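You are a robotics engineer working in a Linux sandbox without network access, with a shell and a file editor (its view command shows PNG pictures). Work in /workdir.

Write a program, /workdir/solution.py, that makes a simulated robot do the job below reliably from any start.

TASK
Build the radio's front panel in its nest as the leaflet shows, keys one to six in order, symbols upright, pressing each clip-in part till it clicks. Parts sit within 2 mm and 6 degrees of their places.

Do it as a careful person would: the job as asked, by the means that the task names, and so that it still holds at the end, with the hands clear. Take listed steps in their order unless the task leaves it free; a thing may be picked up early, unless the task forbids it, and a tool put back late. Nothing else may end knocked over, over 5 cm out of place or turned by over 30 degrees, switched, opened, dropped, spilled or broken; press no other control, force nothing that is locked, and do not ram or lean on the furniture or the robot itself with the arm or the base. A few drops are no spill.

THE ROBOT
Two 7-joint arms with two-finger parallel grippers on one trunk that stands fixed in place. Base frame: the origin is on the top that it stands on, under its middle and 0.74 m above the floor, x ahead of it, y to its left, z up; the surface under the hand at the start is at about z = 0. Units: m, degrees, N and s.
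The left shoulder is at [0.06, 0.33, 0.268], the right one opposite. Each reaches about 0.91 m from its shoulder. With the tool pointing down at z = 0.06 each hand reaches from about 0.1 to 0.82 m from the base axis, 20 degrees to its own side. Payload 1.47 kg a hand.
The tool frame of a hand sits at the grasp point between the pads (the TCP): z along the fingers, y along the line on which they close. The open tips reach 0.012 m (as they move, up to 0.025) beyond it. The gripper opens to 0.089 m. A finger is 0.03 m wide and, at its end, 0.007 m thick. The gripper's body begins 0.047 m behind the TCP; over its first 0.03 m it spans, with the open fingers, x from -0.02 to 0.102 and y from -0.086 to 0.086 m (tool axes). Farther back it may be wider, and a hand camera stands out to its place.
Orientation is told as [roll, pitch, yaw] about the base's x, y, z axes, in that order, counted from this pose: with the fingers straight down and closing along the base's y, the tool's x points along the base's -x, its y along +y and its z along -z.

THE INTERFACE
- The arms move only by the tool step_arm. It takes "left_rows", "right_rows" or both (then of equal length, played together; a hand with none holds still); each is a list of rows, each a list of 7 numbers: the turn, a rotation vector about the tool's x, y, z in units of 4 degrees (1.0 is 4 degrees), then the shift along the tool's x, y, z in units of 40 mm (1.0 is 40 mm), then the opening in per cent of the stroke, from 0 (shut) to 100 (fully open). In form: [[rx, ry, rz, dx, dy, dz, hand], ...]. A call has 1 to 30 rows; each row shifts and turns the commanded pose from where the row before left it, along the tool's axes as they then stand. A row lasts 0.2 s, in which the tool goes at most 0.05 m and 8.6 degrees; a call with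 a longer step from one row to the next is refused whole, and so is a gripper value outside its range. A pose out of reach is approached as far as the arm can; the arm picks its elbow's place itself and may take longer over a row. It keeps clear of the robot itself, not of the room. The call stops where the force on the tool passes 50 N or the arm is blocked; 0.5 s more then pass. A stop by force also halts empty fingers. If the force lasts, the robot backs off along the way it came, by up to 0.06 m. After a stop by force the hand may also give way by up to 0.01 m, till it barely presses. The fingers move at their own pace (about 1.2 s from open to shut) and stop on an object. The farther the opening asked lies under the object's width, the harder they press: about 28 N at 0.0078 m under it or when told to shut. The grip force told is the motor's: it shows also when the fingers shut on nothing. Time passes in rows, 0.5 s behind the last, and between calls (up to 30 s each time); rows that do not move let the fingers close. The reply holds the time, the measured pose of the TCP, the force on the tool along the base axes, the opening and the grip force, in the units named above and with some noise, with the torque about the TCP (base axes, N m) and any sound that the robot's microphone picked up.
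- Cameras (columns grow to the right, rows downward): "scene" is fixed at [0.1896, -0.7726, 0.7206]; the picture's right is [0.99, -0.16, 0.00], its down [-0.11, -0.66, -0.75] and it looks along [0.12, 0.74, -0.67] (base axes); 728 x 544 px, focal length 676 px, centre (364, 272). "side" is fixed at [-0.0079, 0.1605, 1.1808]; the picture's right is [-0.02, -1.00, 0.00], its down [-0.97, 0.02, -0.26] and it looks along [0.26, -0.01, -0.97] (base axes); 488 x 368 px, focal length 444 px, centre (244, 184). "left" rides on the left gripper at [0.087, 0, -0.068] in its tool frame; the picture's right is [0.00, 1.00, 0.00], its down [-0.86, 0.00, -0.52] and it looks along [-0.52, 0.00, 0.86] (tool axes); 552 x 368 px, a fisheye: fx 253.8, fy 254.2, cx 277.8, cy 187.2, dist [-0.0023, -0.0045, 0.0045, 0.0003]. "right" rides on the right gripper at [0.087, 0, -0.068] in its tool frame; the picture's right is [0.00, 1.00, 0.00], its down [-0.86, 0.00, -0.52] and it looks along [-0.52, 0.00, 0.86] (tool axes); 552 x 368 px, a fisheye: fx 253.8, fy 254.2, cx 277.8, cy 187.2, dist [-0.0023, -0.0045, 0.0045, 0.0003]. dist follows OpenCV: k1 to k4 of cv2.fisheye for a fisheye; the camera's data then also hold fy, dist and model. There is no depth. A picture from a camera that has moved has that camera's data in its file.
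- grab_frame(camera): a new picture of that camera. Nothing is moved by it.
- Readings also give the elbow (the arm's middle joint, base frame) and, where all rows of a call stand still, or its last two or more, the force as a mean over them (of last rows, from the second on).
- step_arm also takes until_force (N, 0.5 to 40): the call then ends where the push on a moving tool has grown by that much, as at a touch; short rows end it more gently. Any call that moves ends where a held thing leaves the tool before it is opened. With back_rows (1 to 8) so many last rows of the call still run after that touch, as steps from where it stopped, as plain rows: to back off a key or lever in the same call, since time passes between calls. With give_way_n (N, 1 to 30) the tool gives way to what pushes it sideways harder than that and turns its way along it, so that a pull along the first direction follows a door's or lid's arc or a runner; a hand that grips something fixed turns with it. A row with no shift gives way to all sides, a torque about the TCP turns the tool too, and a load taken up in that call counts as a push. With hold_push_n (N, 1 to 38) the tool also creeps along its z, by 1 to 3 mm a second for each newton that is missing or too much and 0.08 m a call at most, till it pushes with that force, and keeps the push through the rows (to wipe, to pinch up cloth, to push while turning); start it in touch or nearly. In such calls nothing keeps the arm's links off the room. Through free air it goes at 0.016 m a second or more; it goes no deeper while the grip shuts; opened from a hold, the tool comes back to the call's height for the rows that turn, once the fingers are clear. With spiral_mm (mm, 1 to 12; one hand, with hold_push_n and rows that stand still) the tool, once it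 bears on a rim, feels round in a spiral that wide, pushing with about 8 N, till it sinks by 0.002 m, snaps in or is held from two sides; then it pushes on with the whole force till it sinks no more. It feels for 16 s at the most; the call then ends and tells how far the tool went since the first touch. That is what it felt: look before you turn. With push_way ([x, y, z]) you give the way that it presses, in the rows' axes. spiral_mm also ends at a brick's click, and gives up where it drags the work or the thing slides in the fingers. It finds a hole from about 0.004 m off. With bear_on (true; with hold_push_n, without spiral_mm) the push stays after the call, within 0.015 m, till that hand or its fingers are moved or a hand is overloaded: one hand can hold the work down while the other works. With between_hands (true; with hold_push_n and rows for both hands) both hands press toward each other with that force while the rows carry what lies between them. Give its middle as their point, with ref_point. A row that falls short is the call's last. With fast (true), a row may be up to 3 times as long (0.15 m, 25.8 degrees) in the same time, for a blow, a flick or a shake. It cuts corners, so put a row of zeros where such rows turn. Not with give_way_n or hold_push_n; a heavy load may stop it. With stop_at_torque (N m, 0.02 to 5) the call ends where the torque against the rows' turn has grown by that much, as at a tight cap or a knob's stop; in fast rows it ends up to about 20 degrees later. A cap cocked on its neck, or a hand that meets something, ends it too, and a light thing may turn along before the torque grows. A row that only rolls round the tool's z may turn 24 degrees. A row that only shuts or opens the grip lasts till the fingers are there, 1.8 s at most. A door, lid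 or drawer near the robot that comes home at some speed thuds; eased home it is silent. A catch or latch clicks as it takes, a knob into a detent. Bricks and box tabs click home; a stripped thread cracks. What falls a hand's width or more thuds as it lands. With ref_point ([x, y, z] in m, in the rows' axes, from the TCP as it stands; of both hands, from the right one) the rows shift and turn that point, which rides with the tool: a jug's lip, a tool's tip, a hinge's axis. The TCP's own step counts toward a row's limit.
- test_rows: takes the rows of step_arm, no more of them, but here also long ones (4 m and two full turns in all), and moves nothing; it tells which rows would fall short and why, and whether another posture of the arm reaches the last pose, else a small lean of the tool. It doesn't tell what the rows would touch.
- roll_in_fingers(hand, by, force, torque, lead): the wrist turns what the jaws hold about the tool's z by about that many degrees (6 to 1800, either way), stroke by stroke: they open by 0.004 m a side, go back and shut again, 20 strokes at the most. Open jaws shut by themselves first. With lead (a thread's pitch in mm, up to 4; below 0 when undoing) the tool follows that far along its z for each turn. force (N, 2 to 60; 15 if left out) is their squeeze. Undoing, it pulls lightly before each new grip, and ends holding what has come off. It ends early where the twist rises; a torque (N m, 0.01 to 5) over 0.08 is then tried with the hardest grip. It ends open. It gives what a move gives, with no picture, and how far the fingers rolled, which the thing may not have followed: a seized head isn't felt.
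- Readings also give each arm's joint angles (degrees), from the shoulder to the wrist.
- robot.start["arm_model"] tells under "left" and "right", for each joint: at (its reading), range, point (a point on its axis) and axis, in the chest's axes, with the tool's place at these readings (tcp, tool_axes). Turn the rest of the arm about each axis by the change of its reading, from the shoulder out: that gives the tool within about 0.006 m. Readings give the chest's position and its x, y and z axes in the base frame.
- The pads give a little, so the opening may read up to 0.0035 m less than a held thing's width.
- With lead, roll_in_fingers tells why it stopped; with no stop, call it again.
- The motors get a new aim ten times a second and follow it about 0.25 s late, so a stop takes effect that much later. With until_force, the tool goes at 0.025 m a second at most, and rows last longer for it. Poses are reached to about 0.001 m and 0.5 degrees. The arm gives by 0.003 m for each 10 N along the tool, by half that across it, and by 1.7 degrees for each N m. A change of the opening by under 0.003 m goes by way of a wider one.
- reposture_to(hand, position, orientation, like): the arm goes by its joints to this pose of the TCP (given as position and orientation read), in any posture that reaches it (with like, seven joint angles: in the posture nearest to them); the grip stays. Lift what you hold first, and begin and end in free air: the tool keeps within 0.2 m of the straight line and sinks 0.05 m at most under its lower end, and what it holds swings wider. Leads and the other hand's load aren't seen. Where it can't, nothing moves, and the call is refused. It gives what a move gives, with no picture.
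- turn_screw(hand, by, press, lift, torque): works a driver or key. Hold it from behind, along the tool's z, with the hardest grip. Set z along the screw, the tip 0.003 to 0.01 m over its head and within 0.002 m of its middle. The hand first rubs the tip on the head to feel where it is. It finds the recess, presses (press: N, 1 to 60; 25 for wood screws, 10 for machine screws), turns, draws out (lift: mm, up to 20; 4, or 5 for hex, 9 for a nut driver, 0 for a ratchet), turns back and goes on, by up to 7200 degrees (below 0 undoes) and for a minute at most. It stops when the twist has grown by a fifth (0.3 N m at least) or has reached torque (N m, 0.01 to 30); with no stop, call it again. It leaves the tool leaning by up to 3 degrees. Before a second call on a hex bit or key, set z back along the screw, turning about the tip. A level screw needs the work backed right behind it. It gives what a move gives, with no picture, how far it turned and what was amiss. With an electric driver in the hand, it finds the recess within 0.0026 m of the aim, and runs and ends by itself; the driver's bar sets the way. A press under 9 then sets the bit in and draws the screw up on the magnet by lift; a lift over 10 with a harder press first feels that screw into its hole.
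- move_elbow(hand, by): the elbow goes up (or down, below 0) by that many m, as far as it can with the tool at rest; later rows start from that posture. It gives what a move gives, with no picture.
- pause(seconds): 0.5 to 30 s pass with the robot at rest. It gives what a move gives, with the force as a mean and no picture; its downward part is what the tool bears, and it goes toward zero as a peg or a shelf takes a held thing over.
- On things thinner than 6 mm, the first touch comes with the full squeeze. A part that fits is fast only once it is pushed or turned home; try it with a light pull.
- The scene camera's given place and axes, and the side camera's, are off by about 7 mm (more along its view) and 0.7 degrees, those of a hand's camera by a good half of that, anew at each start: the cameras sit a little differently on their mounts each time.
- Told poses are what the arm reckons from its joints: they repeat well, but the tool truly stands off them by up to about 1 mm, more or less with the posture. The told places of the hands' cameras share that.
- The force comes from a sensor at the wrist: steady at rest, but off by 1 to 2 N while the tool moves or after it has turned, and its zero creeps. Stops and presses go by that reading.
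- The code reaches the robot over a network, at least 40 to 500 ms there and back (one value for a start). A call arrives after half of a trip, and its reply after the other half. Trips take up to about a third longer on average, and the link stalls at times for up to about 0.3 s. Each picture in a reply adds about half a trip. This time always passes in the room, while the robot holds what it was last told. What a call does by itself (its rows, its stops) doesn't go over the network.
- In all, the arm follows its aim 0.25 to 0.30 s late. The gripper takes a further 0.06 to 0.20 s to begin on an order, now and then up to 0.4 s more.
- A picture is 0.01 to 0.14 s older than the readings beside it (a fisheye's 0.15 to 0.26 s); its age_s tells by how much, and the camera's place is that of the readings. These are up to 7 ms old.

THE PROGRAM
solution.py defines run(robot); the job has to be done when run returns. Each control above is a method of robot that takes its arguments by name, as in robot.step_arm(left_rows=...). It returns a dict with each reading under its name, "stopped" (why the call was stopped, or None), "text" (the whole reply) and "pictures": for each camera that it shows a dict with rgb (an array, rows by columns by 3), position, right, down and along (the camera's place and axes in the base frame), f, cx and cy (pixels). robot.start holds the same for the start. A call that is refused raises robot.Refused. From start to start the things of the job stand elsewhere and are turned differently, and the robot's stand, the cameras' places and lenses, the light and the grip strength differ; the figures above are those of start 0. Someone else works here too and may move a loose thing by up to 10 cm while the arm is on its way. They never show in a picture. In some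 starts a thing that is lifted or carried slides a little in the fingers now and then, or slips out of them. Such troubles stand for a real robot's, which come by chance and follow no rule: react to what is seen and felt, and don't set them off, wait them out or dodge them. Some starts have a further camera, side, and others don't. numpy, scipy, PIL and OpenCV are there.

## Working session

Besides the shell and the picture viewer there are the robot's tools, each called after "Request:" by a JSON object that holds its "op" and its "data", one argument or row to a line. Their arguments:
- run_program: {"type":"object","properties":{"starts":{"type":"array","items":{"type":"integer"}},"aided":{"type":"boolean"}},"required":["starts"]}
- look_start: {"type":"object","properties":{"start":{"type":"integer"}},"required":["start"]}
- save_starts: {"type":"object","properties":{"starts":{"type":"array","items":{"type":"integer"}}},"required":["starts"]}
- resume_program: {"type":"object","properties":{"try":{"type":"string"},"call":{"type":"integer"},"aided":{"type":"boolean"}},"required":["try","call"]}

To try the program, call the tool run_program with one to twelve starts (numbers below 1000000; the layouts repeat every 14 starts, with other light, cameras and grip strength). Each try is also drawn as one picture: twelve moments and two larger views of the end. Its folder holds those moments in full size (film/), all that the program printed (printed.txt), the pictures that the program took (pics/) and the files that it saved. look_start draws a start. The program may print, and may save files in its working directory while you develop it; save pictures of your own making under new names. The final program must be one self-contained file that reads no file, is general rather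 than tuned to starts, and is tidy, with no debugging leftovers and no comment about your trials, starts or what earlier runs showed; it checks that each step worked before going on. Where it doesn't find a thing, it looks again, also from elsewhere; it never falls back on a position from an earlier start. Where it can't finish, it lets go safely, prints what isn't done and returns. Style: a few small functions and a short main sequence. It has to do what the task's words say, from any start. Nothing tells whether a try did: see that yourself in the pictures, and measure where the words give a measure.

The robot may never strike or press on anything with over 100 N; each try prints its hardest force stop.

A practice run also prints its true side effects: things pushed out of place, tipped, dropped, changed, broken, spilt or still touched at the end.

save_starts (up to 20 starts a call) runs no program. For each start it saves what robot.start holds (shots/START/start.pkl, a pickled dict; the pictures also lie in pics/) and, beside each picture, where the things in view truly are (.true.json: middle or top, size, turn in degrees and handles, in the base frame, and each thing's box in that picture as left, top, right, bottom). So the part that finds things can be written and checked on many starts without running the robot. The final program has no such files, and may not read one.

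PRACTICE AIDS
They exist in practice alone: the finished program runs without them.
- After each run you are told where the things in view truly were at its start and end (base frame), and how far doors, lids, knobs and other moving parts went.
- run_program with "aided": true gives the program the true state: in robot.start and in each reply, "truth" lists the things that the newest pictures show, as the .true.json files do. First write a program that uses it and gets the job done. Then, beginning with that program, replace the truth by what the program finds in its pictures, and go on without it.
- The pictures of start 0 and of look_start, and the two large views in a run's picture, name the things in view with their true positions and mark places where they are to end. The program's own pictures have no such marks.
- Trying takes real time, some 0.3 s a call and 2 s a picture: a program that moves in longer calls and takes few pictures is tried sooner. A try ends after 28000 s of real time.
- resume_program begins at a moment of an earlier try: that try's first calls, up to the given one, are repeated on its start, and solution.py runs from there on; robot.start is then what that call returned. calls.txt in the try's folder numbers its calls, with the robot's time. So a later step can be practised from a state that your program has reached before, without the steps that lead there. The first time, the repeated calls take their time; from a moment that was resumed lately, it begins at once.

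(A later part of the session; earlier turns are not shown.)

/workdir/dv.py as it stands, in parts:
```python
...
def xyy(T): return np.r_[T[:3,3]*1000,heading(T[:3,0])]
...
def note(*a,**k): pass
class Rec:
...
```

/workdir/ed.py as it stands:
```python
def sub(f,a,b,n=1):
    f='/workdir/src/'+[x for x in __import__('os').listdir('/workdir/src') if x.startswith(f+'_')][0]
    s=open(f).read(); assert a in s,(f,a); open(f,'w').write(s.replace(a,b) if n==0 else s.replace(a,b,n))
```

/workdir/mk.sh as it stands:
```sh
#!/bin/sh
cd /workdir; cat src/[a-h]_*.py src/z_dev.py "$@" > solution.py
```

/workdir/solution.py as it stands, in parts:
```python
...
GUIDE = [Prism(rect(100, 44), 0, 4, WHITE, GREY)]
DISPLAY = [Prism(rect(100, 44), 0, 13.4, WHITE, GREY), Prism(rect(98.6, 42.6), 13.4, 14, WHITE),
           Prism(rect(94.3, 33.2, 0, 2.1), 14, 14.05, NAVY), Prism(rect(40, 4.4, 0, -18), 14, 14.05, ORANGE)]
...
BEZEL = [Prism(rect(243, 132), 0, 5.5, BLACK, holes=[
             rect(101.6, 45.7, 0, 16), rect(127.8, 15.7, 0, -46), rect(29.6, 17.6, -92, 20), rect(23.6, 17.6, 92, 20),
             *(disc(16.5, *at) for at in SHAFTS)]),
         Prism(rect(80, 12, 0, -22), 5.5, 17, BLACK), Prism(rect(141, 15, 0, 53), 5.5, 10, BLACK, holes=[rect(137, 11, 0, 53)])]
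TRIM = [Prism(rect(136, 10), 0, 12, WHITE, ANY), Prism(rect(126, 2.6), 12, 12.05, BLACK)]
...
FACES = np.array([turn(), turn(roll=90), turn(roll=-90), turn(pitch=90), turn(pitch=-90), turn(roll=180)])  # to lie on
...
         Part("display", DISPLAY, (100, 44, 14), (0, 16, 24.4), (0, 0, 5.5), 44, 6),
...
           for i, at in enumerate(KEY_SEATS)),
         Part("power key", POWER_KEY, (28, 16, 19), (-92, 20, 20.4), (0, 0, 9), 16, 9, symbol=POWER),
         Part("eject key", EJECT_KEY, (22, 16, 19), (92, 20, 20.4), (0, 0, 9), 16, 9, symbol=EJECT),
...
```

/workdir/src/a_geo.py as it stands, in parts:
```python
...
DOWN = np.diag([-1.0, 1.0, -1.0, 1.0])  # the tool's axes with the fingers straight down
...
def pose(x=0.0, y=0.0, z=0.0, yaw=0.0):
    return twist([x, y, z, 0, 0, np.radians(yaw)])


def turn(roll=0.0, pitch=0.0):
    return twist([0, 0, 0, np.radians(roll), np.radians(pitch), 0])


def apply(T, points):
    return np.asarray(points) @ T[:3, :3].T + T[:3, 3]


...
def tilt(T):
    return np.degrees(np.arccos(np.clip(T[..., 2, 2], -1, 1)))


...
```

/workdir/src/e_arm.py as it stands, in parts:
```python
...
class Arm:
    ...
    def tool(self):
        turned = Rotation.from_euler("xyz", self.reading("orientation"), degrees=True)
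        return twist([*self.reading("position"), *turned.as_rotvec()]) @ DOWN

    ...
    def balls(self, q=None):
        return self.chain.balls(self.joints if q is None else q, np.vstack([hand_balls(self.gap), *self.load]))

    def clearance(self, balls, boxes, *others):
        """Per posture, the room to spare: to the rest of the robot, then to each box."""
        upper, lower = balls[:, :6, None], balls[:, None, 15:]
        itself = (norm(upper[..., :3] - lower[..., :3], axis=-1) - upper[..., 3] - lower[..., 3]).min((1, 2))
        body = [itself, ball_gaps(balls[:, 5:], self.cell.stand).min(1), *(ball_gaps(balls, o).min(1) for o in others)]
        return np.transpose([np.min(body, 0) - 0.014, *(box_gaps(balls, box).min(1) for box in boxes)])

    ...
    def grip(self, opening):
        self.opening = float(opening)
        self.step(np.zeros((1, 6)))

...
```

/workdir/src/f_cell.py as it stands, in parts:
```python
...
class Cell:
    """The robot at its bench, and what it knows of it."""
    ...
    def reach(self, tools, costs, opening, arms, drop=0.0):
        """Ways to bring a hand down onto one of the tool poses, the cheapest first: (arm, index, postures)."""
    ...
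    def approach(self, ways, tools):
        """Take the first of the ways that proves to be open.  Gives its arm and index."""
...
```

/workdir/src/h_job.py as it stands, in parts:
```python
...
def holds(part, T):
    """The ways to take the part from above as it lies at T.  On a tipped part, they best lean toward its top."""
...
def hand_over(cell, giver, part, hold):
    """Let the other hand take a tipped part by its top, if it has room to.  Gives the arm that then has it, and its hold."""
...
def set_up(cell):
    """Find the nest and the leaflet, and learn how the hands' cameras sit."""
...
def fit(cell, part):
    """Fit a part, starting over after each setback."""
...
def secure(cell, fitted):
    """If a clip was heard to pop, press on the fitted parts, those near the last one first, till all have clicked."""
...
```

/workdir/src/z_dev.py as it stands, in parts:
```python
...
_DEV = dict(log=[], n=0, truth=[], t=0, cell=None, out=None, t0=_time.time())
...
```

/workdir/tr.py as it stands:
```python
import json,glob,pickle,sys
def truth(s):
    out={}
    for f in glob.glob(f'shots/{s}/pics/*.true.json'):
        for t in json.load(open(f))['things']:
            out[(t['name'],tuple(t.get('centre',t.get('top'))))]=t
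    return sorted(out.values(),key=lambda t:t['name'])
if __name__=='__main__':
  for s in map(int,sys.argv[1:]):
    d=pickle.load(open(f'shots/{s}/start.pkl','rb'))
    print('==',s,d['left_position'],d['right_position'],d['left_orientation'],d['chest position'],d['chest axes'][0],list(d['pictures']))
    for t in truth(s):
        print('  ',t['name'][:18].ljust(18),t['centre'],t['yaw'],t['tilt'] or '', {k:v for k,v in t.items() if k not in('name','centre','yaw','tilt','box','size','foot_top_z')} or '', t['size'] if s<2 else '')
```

```bash
cd /workdir && python3 - <<'E'
from ed import sub
sub('g','0.004, 0.004, 0.004, 0.009','0.004, 0.004, 0.007, 0.009')
E
cat > x4.py <<'E'

# ---- dev: drop parts on purpose to practise the recovery
_seat = seat
_H = dict(left=0, rng=None)
def seat(cell, arm, part, hold):
    rng = _H["rng"]
    if not _H["left"]:
        return _seat(cell, arm, part, hold)
    _H["left"] -= 1
    nest = rng.random() < _H["pnest"]
    here = arm.tool[:3, 3]
    at = apply(cell.nest, rng.uniform((-.125, -.07, 0), (.125, .07, 0))) if nest else here + (cell.nest[:3, 3] - here) * rng.uniform(0, .15)
    lean = rng.choice([0, 25, 55]) if nest else rng.uniform(70, 120)
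    if part.shape in (BEZEL, GUIDE): lean = rng.choice([0, 15])
    for z in np.arange(0.06, 0.2, 0.012):
        tools = np.array([pose(*at[:2], z, rng.uniform(0, 360)) @ turn(roll=lean) @ pose(yaw=rng.choice([0, 180] if part.size[0] > 50 else [0, 90, 180, 270]) + rng.normal() * 10) @ hold.tool for _ in range(30)])
        ways = [w for w in cell.reach(tools, 0, hold.width, [arm]) if arm.clearance(arm.balls(w[2][0]), cell.airspace).min() > 0]
        with suppress(NoWay):
            cell.approach(ways, tools); break
    else:
        return _seat(cell, arm, part, hold)
    note("DROP", "nest" if nest else "bench", lean, z)
    arm.grip(hold.width + 0.02)


def dev_main(robot):
    seed = int(abs(robot.start["left_position"][0] * 1e4 + robot.start["right_position"][1] * 1e7 + robot.start["pictures"]["left"]["rgb"].sum()))
    rng = _H["rng"] = np.random.default_rng(seed); _H["pnest"] = 0.45
    cell = Cell(robot); set_up(cell); fitted = []
    parts = [PARTS[i] for i in ((0, 1, 2, 3, 4, 8, 9) if seed % 2 else (10, 11, 12, 13, 14, 15))]
    for part in parts:
        _H["left"] = 2 if part.shape in (TRIM, DISPLAY) else 1
        if _DEV["t"] > 1700: break
        try:
            fit(cell, part); secure(cell, [*fitted, part]); fitted.append(part)
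        except Trouble as t:
            print(t)


_attempt = attempt
def attempt(cell, part):
    if _DEV["t"] > 1900: raise RuntimeError("dev time")
    return _attempt(cell, part)
_print = print
def print(*a):
    if not str(a[0]).endswith(("fingers", "awkwardly")): _print(*a)
E
./mk.sh x4.py; cat > t13.py <<'E'
from dv import *
import dv
R=Rec('022_start150'); c=R.at(225); dv.note=lambda *a,**k: print(a[0],*[xyy(x) if np.shape(x)==(4,4) else x for x in a[1:]])
for part,face in ((PARTS[1],5),(PARTS[11],1),(PARTS[11],5),(PARTS[12],5),(PARTS[14],5),(PARTS[14],1),(PARTS[2],5),(PARTS[8],1),(PARTS[8],5)):
    T=pose(.45,0,.01)@FACES[face]; h=min(holds(part,T),key=lambda h:h.cost); print(part.name,face,xyy(h.tool),h.width,tilt(h.tool@DOWN))
    def ap(ways,tools):
        W=list(ways); print(len(W),'ways',W[0][2][0] if W else ''); raise NoWay
    c.approach=ap; t=time.time()
    try: hand_over(c,c.arms[0],part,h)
    except NoWay: print(round(time.time()-t,1))
E
python3 t13.py
```

```text
display 5 [  0.    -0.   -11.39 180.  ] 0.044 180.0
 room -0.0011960847729883132 [-30.     0.    28.89   0.  ]
slot trim 1 [30. 22.  6. -0.] 0.012 90.0
 room 0.02670863821029392 [-30.     0.    31.33   0.  ]
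533 ways [ 47.68 -12.36  -5.35 122.23  23.62  61.88 -37.02]
2.5
slot trim 5 [  0.    -0.   -14.83 180.  ] 0.009999999999999998 180.0
 room -0.00018797223649468994 [-30.     0.    31.33   0.  ]
left ring 5 [  0.    -0.   -17.69 180.  ] 0.041 180.0
 room 0.011241881404893857 [ 0.    0.   25.19 90.  ]
147 ways [ 34.56  18.13  -8.35 112.64  85.15  82.68 -90.88]
1.2
left knob 5 [  0.    -0.    -7.56 180.  ] 0.030999999999999996 180.0
 room 0.003817248517315266 [ 0.    0.   32.56 90.  ]
left knob 1 [ -0.    15.27  22.09 -90.  ] 0.031 59.99999999999999
 room -0.021956525107368972 [ 0.    0.   32.56  0.  ]
key 1 5 [  0.  -0.  -8. 180.] 0.013999999999999999 180.0
 room -0.005500000000000001 [ 6.  0. 34.  0.]
power key 1 [ -0.    22.96  22.2  -90.  ] 0.028 59.99999999999999
 room -0.014166053779352601 [ 0.  0. 34.  0.]
power key 5 [  0.  -0.  -8. 180.] 0.015999999999999997 180.0
 room 2.400578258282722e-05 [ 0.    0.   33.78 90.  ]
```

```bash
cd /workdir && python3 - <<'E'
from ed import sub
sub('h','''        cost = 10 * lean + 20 * (not fits) + 10 * abs(shift) if upright else 2 * lean - 400 * max(apply(tool, (0, 0, -0.06))[2], 0)
''','''        if upright:
            cost = 10 * lean + 10 * abs(shift) + 20 * (not fits)
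        else:
            cost = 2 * lean + (5 - length / 10) * abs(shift) - 400 * max(apply(tool, (0, 0, -0.06))[2], 0)
''')
E
./mk.sh x4.py; python3 t13.py | head -9; timeout 500 python3 mock.py 6
```

```text
display 5 [-30.    -0.   -11.39 180.  ] 0.044 180.0
 room 0.028142679236829716 [30.    0.   28.89  0.  ]
146 ways [ 18.84  22.39 -23.94 122.12  78.13 100.8  -53.3 ]
1.8
slot trim 1 [30. 22.  6. -0.] 0.012 90.0
 room 0.02670863821029392 [-30.     0.    31.33   0.  ]
473 ways [ 32.14 -11.56  -2.67 124.33  11.63  61.4  -46.6 ]
3.0
slot trim 5 [-30.    -0.   -14.83 180.  ] 0.009999999999999998 180.0
slot trim: it is not in the fingers
slot trim: it is not in the fingers
slot trim: it is not in the fingers
slot trim: it is not in the fingers
slot trim: it is not in the fingers
slot trim: it is not in the fingers
slot trim: it is not in the fingers
slot trim: it is not in the fingers
slot trim: it is not in the fingers
slot trim: it is not in the fingers
slot trim: it is not in the fingers
slot trim: it is not in the fingers
Stopped, as the slot trim could not be fitted.  Not done: slot trim, left ring, right ring, left knob, right knob.
dev: robot time 911.3 real 483 cpu 528
```

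Request:
{"op": "run_program", "data": {
  "starts": [154,155,158,162,165,167],
  "aided": true
}}

```text
start 154: the simulator could not run this start; take another

start 155: the simulator could not run this start; take another

start 158: the simulator could not run this start; take another

start 162: the simulator could not run this start; take another

start 165: the simulator could not run this start; take another

start 167: the simulator could not run this start; take another
```

```bash
cd /workdir; ls runs | tail -8; df -h /workdir | tail -1; du -sh runs; python3 -c "import solution; print('imports')"; grep -m2 "hover" <(grep -A12 "== slot" /tmp/mock6/notes.txt) | cut -c1-150; pgrep -fa mock.py
```

```text
022_start149
022_start150
023_start154
023_start155
023_start158
023_start162
023_start165
023_start167
/dev/vda        252G  3.3G   78G   5% /
1.8G	runs
imports
```

```bash
cd /workdir && for d in runs/023_*; do echo $d; ls -la --time-style=full-iso $d | tail -n +2 | awk '{print $5,$7,$9}' | head -8; done; tail -n 5 /tmp/mock6/notes.txt | cut -c1-160; grep "hover" /tmp/mock6/notes.txt | tail -n 3 | cut -c1-150
```

```text
runs/023_start154
12288 07:09:13.175464496 .
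4096 06:32:27.739563540 ..
36864 07:09:06.495464796 .link
77767 07:08:55.695465281 notes.txt
20480 07:09:05.711464832 pics
191 07:08:12.503467221 printed.txt
78738 06:32:03.046664917 solution.py
337247 06:32:07.698324881 v0002.pkl
runs/023_start155
4096 07:08:24.827466668 .
4096 06:32:27.739563540 ..
36864 09:19:14.318828837 .link
81979 09:19:13.151114208 notes.txt
12288 07:08:24.771737383 pics
334 07:07:30.251469119 printed.txt
78738 06:32:27.746589062 solution.py
372280 06:32:31.430231743 v0002.pkl
runs/023_start158
4096 07:12:01.899456919 .
4096 06:32:27.739563540 ..
36864 09:19:17.100425878 .link
93038 09:19:16.251114069 notes.txt
12288 07:11:46.439457613 pics
151 06:50:57.471513703 printed.txt
78738 06:32:02.336351984 solution.py
281019 06:32:06.548306489 v0002.pkl
runs/023_start162
4096 07:20:30.647434072 .
4096 06:32:27.739563540 ..
36864 09:19:10.839114312 .link
84671 07:20:05.087435220 notes.txt
20480 07:20:18.731434607 pics
62 07:00:09.331488920 printed.txt
78738 06:32:03.277381596 solution.py
371555 06:32:07.745750740 v0002.pkl
runs/023_start165
4096 07:20:30.671434071 .
4096 06:32:27.739563540 ..
36864 09:19:11.127114299 .link
109816 07:20:05.079435220 notes.txt
20480 07:20:18.738393312 pics
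337 07:08:38.183466068 printed.txt
78738 06:32:25.806205690 solution.py
313645 06:32:29.519338356 v0002.pkl
runs/023_start167
4096 07:21:11.003432260 .
4096 06:32:27.739563540 ..
36864 09:19:11.056746258 .link
60709 07:20:13.735434831 notes.txt
12288 07:20:39.531433673 pics
228 07:07:45.763468422 printed.txt
78738 06:32:03.398786489 solution.py
341447 06:32:07.927892238 v0002.pkl
      . #758 909.7 step r [ -52.63 -125.73   31.27] [-0.0, 0.0, 96.0] F[0.0, 0.0, 0.0] g20.0/0.1  
      . #759 909.9 step r [ -52.63 -125.73   31.27] [-0.0, 0.0, 96.0] F[0.0, 0.0, 0.0] g0.0/0.1  
      . #760 911.1 step r [ -52.63 -125.73  103.37] [-0.0, 0.0, 96.0] F[0.0, 0.0, 0.0] g0.0/0.1  
      . #761 911.3 step r [ -52.63 -125.73  103.37] [-0.0, 0.0, 96.0] F[0.0, 0.0, 0.0] g15.0/0.1  
911s #761 TROUBLE it is not in the fingers
791s #670  hover <-55.7 -95.9 6.0 | 0.4 -0.0 -84.0> 0.910 right <30.0 -0.0 31.3 | 0.0 0.0 180.0> 23.002 False
849s #713  hover <-55.7 -95.9 6.0 | -0.5 0.0 96.0> 0.910 right <-30.0 0.0 31.3 | 0.0 0.0 -0.0> 23.002 False
907s #756  hover <-55.7 -95.9 6.0 | 0.3 -0.0 -84.0> 0.918 right <30.0 -0.0 31.3 | 0.0 0.0 180.0> 23.002 False
```

```bash
cd /workdir && for d in runs/023_*; do echo "$d: $(tail -n 1 $d/printed.txt | cut -c1-80)"; tail -n 2 $d/notes.txt | cut -c1-200; done; free -m; uptime; dmesg 2>/dev/null | tail -n 4 | cut -c1-200; ps aux --sort=-rss | head -4 | cut -c1-150
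```

```text
runs/023_start154: right ring: it is not to be seen
      . #807 1485.7 repo r [323.5 169.9 209.2] [0.2, -16.0, 179.8] F[-0.4, 0.5, 0.3] g20.0/0.1  
      . #810 1491.0 repo r [293.6 205.3 209.2] [0.1, -15.8, -100.1] F[-0.7, -0.2, 0.6] g20.0/0.2  
runs/023_start155: key 1: it is not to be seen
1332s #579     examine <271.0 -385.2 0.0 | 0.0 0.0 0.0> 0.629
1332s #579  guess 0.859 [ 0.55 -0.23  0.01] 0.614 [ 0.29 -0.17  0.01]
runs/023_start158: display: no hand can get there
1549s #659     examine <542.0 395.5 0.0 | 0.0 0.0 0.0> 0.482
1549s #659  guess 0.542 [ 0.22 -0.14  0.01] 0.058 [-0.03 -0.    0.01]
runs/023_start162: right ring: it is not to be seen
      . #723 1430.7 repo l [ 323.8 -195.1  209. ] [-0.1, -16.0, 140.1] F[-1.2, -0.3, 0.4] g45.2/0.1  
      . #726 1464.2 repo l [ 323.4 -147.8  208.7] [0.0, -15.9, -139.7] F[-1.1, -0.4, -0.1] g45.2/0.0  
runs/023_start165: key 1: it is not to be seen
      . #668 1493.8 repo l [280.3 134.2 208.6] [-0.2, -16.0, 80.0] F[0.2, -0.5, -0.3] g29.1/0.1  
      . #671 1528.2 repo l [322.5 170.1 208.9] [-0.1, -15.8, -179.9] F[0.6, -0.3, -0.6] g29.1/0.0  
runs/023_start167: left ring: no hand can get there
1232s #581 == left ring 
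      . #582 1265.5 repo l [ 323.5 -195.   209. ] [-0.1, -15.7, 140.0] F[0.3, -0.1, 0.6] g76.6/0.1  
               total        used        free      shared  buff/cache   available
Mem:            3984         368        3222          13         625        3616
Swap:              0           0           0
 09:20:31 up  7:35,  0 users,  load average: 3.87, 10.59, 12.41
USER       PID %CPU %MEM    VSZ   RSS TTY      STAT START   TIME COMMAND
root         1  0.4  0.3  65756 13236 ?        S<Ll 01:45   2:12 /process_api --firecracker-init --addr 0.0.0.0:2024 --max-ws-buffer-size 32768 --bloc
agent     5475  0.0  0.1   7112  4236 ?        R    09:20   0:00 ps aux --sort=-rss
```

```bash
cd /workdir && free -m && ps aux --sort=-rss | head -8 && wc -l src/*.py && cat mk.sh && ls runs | tail -20
```

```text
               total        used        free      shared  buff/cache   available
Mem:            3984         363        3224          13         628        3621
Swap:              0           0           0
USER       PID %CPU %MEM    VSZ   RSS TTY      STAT START   TIME COMMAND
root         1  0.4  0.3  65756 13260 ?        S<Ll 01:45   2:12 /process_api --firecracker-init --addr 0.0.0.0:2024 --max-ws-buffer-size 32768 --block-local-connections --log-vsock-port 5002 --control-vsock-port 5001 --listen-vsock-port 2024 --tcp-readiness-only --auth-required
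agent     5538  0.0  0.1   7112  4228 ?        R    09:21   0:00 ps aux --sort=-rss
agent      444  0.0  0.0   6020  3548 ?        Ss   01:45   0:00 bash /dev/fd/3
agent     5533  0.0  0.0   6020  3284 ?        S    09:21   0:00 bash /dev/fd/3
agent     5539  0.0  0.0   7696  3252 ?        S    09:21   0:00 head -8
agent     5534  0.0  0.0   5760  2732 ?        S    09:21   0:00 bash /dev/fd/3
   78 src/a_geo.py
  177 src/b_shapes.py
  263 src/c_vision.py
  105 src/d_kin.py
  196 src/e_arm.py
  142 src/f_cell.py
  175 src/g_find.py
  294 src/h_job.py
   75 src/z_dev.py
 1505 total
#!/bin/sh
cd /workdir; cat src/[a-h]_*.py src/z_dev.py "$@" > solution.py
019_start3
019_start4
019_start8
019_start9
020_start14
021_start14
022_start141
022_start142
022_start143
022_start145
022_start146
022_start147
022_start149
022_start150
023_start154
023_start155
023_start158
023_start162
023_start165
023_start167
```

```bash
cd /workdir && cat src/a_*.py src/b_*.py
```

```text
"""Builds the radio's front panel in its nest, part by part, in the leaflet's order.

A part's own frame has its origin in the middle of its underside, x to the right and y up as its
symbol is read.  Shapes are given in mm; poses are 4 x 4 matrices in m in the base frame.
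"""
import functools
import itertools
from contextlib import suppress
from dataclasses import dataclass, replace

import cv2
import numpy as np
from numpy.linalg import inv, norm
from scipy.sparse.csgraph import dijkstra
from scipy.spatial.distance import cdist
from scipy.spatial.transform import Rotation

MM = 1e-3
DOWN = np.diag([-1.0, 1.0, -1.0, 1.0])  # the tool's axes with the fingers straight down
STROKE = 0.0888


# ---------------------------------------------------------------- geometry

def twist(v):
    """The pose with the shift v[:3] and the rotation vector v[3:]."""
    T = np.eye(4)
    T[:3, :3] = cv2.Rodrigues(np.array(v[3:], float))[0]
    T[:3, 3] = v[:3]
    return T


def pose(x=0.0, y=0.0, z=0.0, yaw=0.0):
    return twist([x, y, z, 0, 0, np.radians(yaw)])


def turn(roll=0.0, pitch=0.0):
    return twist([0, 0, 0, np.radians(roll), np.radians(pitch), 0])


def apply(T, points):
    return np.asarray(points) @ T[:3, :3].T + T[:3, 3]


def rotvec(T):
    return Rotation.from_matrix(T[..., :3, :3]).as_rotvec()


def heading(v):
    return np.degrees(np.arctan2(v[..., 1], v[..., 0]))


def wrap(angle):
    return (angle + 180) % 360 - 180


def grid(*axes):
    return np.array(list(itertools.product(*axes)), float)


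def fingertip(gap):
    """How far the fingertips reach beyond the TCP at this opening."""
    return np.interp(gap, [0, 0.012, 0.025, 0.0359, 0.0489, 0.0667, STROKE],
                     [0.024, 0.025, 0.025, 0.0242, 0.0229, 0.0192, 0.0121])


def tilt(T):
    return np.degrees(np.arccos(np.clip(T[..., 2, 2], -1, 1)))


def box_gaps(balls, box):
    """Each ball's distance from a box, given as (frame, lowest corner, highest corner)."""
    frame, low, high = box
    centres = apply(inv(frame), balls[..., :3])
    beyond = np.maximum(low - centres, centres - high)
    return norm(np.maximum(beyond, 0), axis=-1) + np.minimum(beyond.max(-1), 0) - balls[..., 3]


# ---------------------------------------------------------------- shapes

BENCH = np.float32([85, 120, 155])
WHITE, GREY, BLACK, BEIGE = (185, 182, 172), (120, 118, 112), (30, 30, 33), (150, 143, 130)
RED, BLUE, NAVY, ORANGE, GREEN = (160, 35, 35), (30, 55, 130), (45, 58, 95), (210, 110, 50), (35, 85, 45)
ANY = (np.nan,) * 3  # a colour that can't be relied on


def rect(width, depth, x=0, y=0):
    return np.array([[-1, -1], [1, -1], [1, 1], [-1, 1]]) * [width / 2, depth / 2] + [x, y]


def disc(diameter, x=0, y=0):
    angles = np.arange(32) * np.pi / 16
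    return np.c_[np.cos(angles), np.sin(angles)] * diameter / 2 + [x, y]


class Prism:
    """An upright block with a convex outline and convex holes.  A shape is a list of these."""

    def __init__(self, outline, low, high, top, side=None, holes=()):
        self.loops = [loop * MM for loop in (outline, *holes)]
        self.z = np.array([low, high]) * MM
        self.top, self.side = top, side or top
        points, ways = [], []
        for loop in self.loops:
            lower, upper = (np.c_[loop, np.full(len(loop), z)] for z in self.z)
            lines = list(zip(upper, np.roll(upper, 1, 0)))
            if high - low > 0.3:
                lines += [*zip(lower, np.roll(lower, 1, 0)), *zip(lower, upper)]
            for a, b in lines:
                count = int(norm(b - a) / (1.5 * MM)) + 1
                points.append(np.linspace(a, b, 2 * count + 1)[1::2])
                ways.append(np.tile((b - a) / norm(b - a), (count, 1)))
        self.edges = np.stack([np.vstack(points), np.vstack(ways)], 1)

    def cast(self, eye, rays):
        """How far each ray goes till it meets the block, and whether it meets its top or underside."""
        def span(loop):
            normals = (np.roll(loop, -1, 0) - loop)[:, ::-1] * [1, -1]
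            rate = normals @ rays[:, :2].T + 1e-15
            t = np.sum(normals * (loop - eye[:2]), 1, keepdims=True) / rate
            return np.where(rate < 0, t, -99).max(0), np.where(rate > 0, t, 99).min(0)

        levels = (self.z[:, None] - eye[2]) / (rays[:, 2] + 1e-15)
        enter, leave = span(self.loops[0])
        enter, leave = np.maximum(enter, levels.min(0)), np.minimum(leave, levels.max(0))
        for hole in self.loops[1:]:
            a, b = span(hole)
            enter = np.where((a < enter) & (enter < b), b, enter)
        return np.where((enter < leave) & (enter > 0), enter, np.inf), enter == levels.min(0)


def trace(scene, eye, rays):
    """The distance and the colour that each ray meets in a list of (shape, pose)."""
    depth, colour = np.full(len(rays), np.inf), np.tile(BENCH, (len(rays), 1))
    for shape, T in scene:
        local = apply(inv(T), eye), rays @ T[:3, :3]
        for prism in shape:
            distance, on_top = prism.cast(*local)
            nearer = distance < depth
            depth[nearer] = distance[nearer]
            colour[nearer] = np.where(on_top[nearer, None], prism.top, prism.side)
    return depth, colour


def heights(scene, points):
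    """How high the scene, or else the bench, is under each point."""
    sky = np.r_[points.reshape(-1, 3)[0, :2], 50]
    depth = trace(scene, sky, points.reshape(-1, 3) * [1, 1, 0] - sky)[0]
    return 50 * np.maximum(1 - depth, 0).reshape(points.shape[:-1])


def outline(shape):
    return np.vstack([prism.edges[:, 0] for prism in shape])


def extent(shape):
    return norm(outline(shape), axis=1).max()


def finger_shape(gap):
    y, z = gap / 2 / MM, fingertip(gap) / MM
    return [Prism(rect(width + 3, thick + 2, 0, side * (y + thick / 2)), z - far, z - near + 1, ANY)
            for side in (-1, 1) for width, thick, near, far in ((30, 7, 0, 45), (32, 15, 13, 45), (40, 90, 33, 100))
            ] + [Prism(rect(70, 130), -100, -47, ANY)]


def key_shape(width, depth, colour):
    return [Prism(rect(width, depth), 0, 18, colour), Prism(rect(width - 1.8, depth - 1.8), 18, 19, colour)]


KEY_SEATS = [(22 * i - 55, -46) for i in range(6)]
SHAFTS = [(-96, -32), (96, -32)]
NEST = [Prism(rect(274, 163), 0, 11.3, BEIGE, ANY), Prism(rect(242, 131), 19, 20.4, GREEN),
        Prism(rect(243, 132), 11.3, 28.6, BLACK, holes=[rect(235, 124.6)]),
        Prism(rect(131.3, 19.3, 0, -46), 20.4, 26.2, WHITE, GREY, [rect(17.3, 15.3, *at) for at in KEY_SEATS]),
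        *(Prism(rect(w + 4, d + 4, x, y), 20.4, top, WHITE, GREY, [rect(w, d, x, y)])
          for w, d, x, y, top in ((101, 45, 0, 16, 27.6), (29.3, 17.3, -92, 20, 26.2), (23.3, 17.3, 92, 20, 26.2))),
        *(Prism(rect(16, 26, *at), 0, 26, ANY) for at in grid((-129, 129), (-50, 50))),
        *(Prism(rect(width, width, *at), 0, top, ANY) for at in SHAFTS for width, top in ((15, 39), (7, 52)))]
GUIDE = [Prism(rect(100, 44), 0, 4, WHITE, GREY)]
DISPLAY = [Prism(rect(100, 44), 0, 13.4, WHITE, GREY), Prism(rect(98.6, 42.6), 13.4, 14, WHITE),
           Prism(rect(94.3, 33.2, 0, 2.1), 14, 14.05, NAVY), Prism(rect(40, 4.4, 0, -18), 14, 14.05, ORANGE)]
NUMBER_KEY, POWER_KEY, EJECT_KEY = key_shape(16, 14, BLACK), key_shape(28, 16, RED), key_shape(22, 16, BLUE)
BEZEL = [Prism(rect(243, 132), 0, 5.5, BLACK, holes=[
             rect(101.6, 45.7, 0, 16), rect(127.8, 15.7, 0, -46), rect(29.6, 17.6, -92, 20), rect(23.6, 17.6, 92, 20),
             *(disc(16.5, *at) for at in SHAFTS)]),
         Prism(rect(80, 12, 0, -22), 5.5, 17, BLACK), Prism(rect(141, 15, 0, 53), 5.5, 10, BLACK, holes=[rect(137, 11, 0, 53)])]
TRIM = [Prism(rect(136, 10), 0, 12, WHITE, ANY), Prism(rect(126, 2.6), 12, 12.05, BLACK)]
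RING = [Prism(disc(41), 0, 8, WHITE, ANY, [disc(35)]), Prism(disc(40), 0, 2.2, WHITE, ANY, [disc(16.7)])]
KNOB = [Prism(disc(31), 0, 18, BLACK), Prism(disc(29), 18, 19, BLACK), Prism(disc(25), 19, 19.05, WHITE, holes=[disc(21.5)])]
LEAFLET = [Prism(rect(420, 80, 0, 40), -0.1, 0, BEIGE), Prism(rect(400, 80, 0, 52), 0, 0.1, ANY),
           Prism(rect(480, 60, 0, 110), 0, 0.1, ANY)]
LEAFLET_LEAN = turn(roll=60)
LEAFLET_OUTLINE = [Prism(rect(436, 324, 0, 152), -5, 3, ANY), Prism(rect(436, 150, 0, 90), -175, 0, ANY)]
NEST_OUTLINE = [Prism(rect(277, 166), 0, 12, ANY), Prism(rect(276, 135), 12, 35, ANY)]

# The keys' symbols as pen strokes: x, y, x, y ... in tenths of a mm.
DIGITS = [[[-23, 22, 2, 35, 2, -34], [-21, -34, 23, -34]],
          [[-21, 23, -13, 33, 0, 36, 15, 32, 21, 20, 14, 5, -12, -16, -22, -33, 22, -33]],
          [[-21, 24, -12, 34, 0, 36, 15, 32, 20, 21, 13, 7, -4, 1, 14, -4, 22, -18, 15, -32, 0, -36, -14, -32, -22, -22]],
          [[11, -35, 11, 35, 6, 35, -27, -17, 25, -17]],
          [[17, 35, -19, 35, -21, 3, 2, 9, 17, 3, 23, -13, 16, -29, -1, -35, -14, -32, -22, -23]],
          [[18, 27, 2, 36, -14, 29, -21, 8, -21, -14, -13, -31, 1, -36, 16, -30, 22, -14, 16, 2, 2, 8, -19, -2]]]
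POWER = [disc(76, 0, -4)[np.arange(33) % 32], [0, 0, 0, 53]]
EJECT = [[-34, -2, 34, -2, 0, 39, -34, -2, 10, 14, 0, 22], [-40, -32, 40, -32, 40, -39, -40, -39]]


@dataclass(eq=False)
class Part:
    """A part and how it is fitted.  Lengths are in mm."""

    name: str
    shape: list
    size: tuple
    seat: tuple          # where its underside ends, in the nest's frame
    tips: tuple          # where the fingertips hold it, in its own frame
    across: float        # its width there
    entry: float         # the height over its seat from which it can meet what it fits
    turns: tuple = (0,)  # the ways round that it may sit
    symbol: list = None
    clips: bool = True
    fall: float = 0      # how far over its seat the fingers have to let it go
    squeeze: float = 10  # how much narrower than it the fingers are told to close

    @property
    def middle(self):
        return np.array([0, 0, self.size[2] / 2 * MM])

    def seats(self, nest):
        return np.array([nest @ pose(*np.multiply(self.seat, MM), yaw) for yaw in self.turns])

    def poses(self, cell):
        """The ways it may lie on the bench or on its rest, as finely as a picture with such cells tells them apart."""
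        sweep = 180 if self.symbol else 360 / len(self.turns)
        count = 1 if self.turns == ANY_WAY else int(np.radians(sweep) * self.size[0] * MM / (3 * cell)) + 1
        rests = [pose()] + [pose(z=0.01)] * (self.shape is GUIDE) + [pose(z=0.014) @ FACES[-1]] * (self.shape is DISPLAY)
        return [pose(yaw=sweep * i / count) @ rest for rest in rests for i in range(count)]


FACES = np.array([turn(), turn(roll=90), turn(roll=-90), turn(pitch=90), turn(pitch=-90), turn(roll=180)])  # to lie on
ANY_WAY = tuple(range(0, 360, 18))
PARTS = [Part("light guide", GUIDE, (100, 44, 4), (0, 16, 20.4), (0, 0, -2.5), 44, 13, (0, 180), clips=False, fall=10.5, squeeze=4),
         Part("display", DISPLAY, (100, 44, 14), (0, 16, 24.4), (0, 0, 5.5), 44, 6),
         *(Part(f"key {i + 1}", NUMBER_KEY, (16, 14, 19), (*at, 20.4), (6, 0, 9), 14, 9, symbol=DIGITS[i])
           for i, at in enumerate(KEY_SEATS)),
         Part("power key", POWER_KEY, (28, 16, 19), (-92, 20, 20.4), (0, 0, 9), 16, 9, symbol=POWER),
         Part("eject key", EJECT_KEY, (22, 16, 19), (92, 20, 20.4), (0, 0, 9), 16, 9, symbol=EJECT),
         Part("bezel", BEZEL, (243, 132, 17), (0, 0, 28.4), (0, -22, 10), 12, 14),
         Part("slot trim", TRIM, (136, 10, 12), (0, 53, 34.2), (0, 0, 6.5), 10, 8, (0, 180)),
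         *(Part(f"{side} ring", RING, (41, 41, 8), (*at, 34), (0, 0, 1.5), 41, 8, ANY_WAY, clips=False)
           for side, at in zip(("left", "right"), SHAFTS)),
         *(Part(f"{side} knob", KNOB, (31, 31, 19), (*at, 38.5), (0, 0, 8), 31, 15, ANY_WAY)
           for side, at in zip(("left", "right"), SHAFTS))]
```

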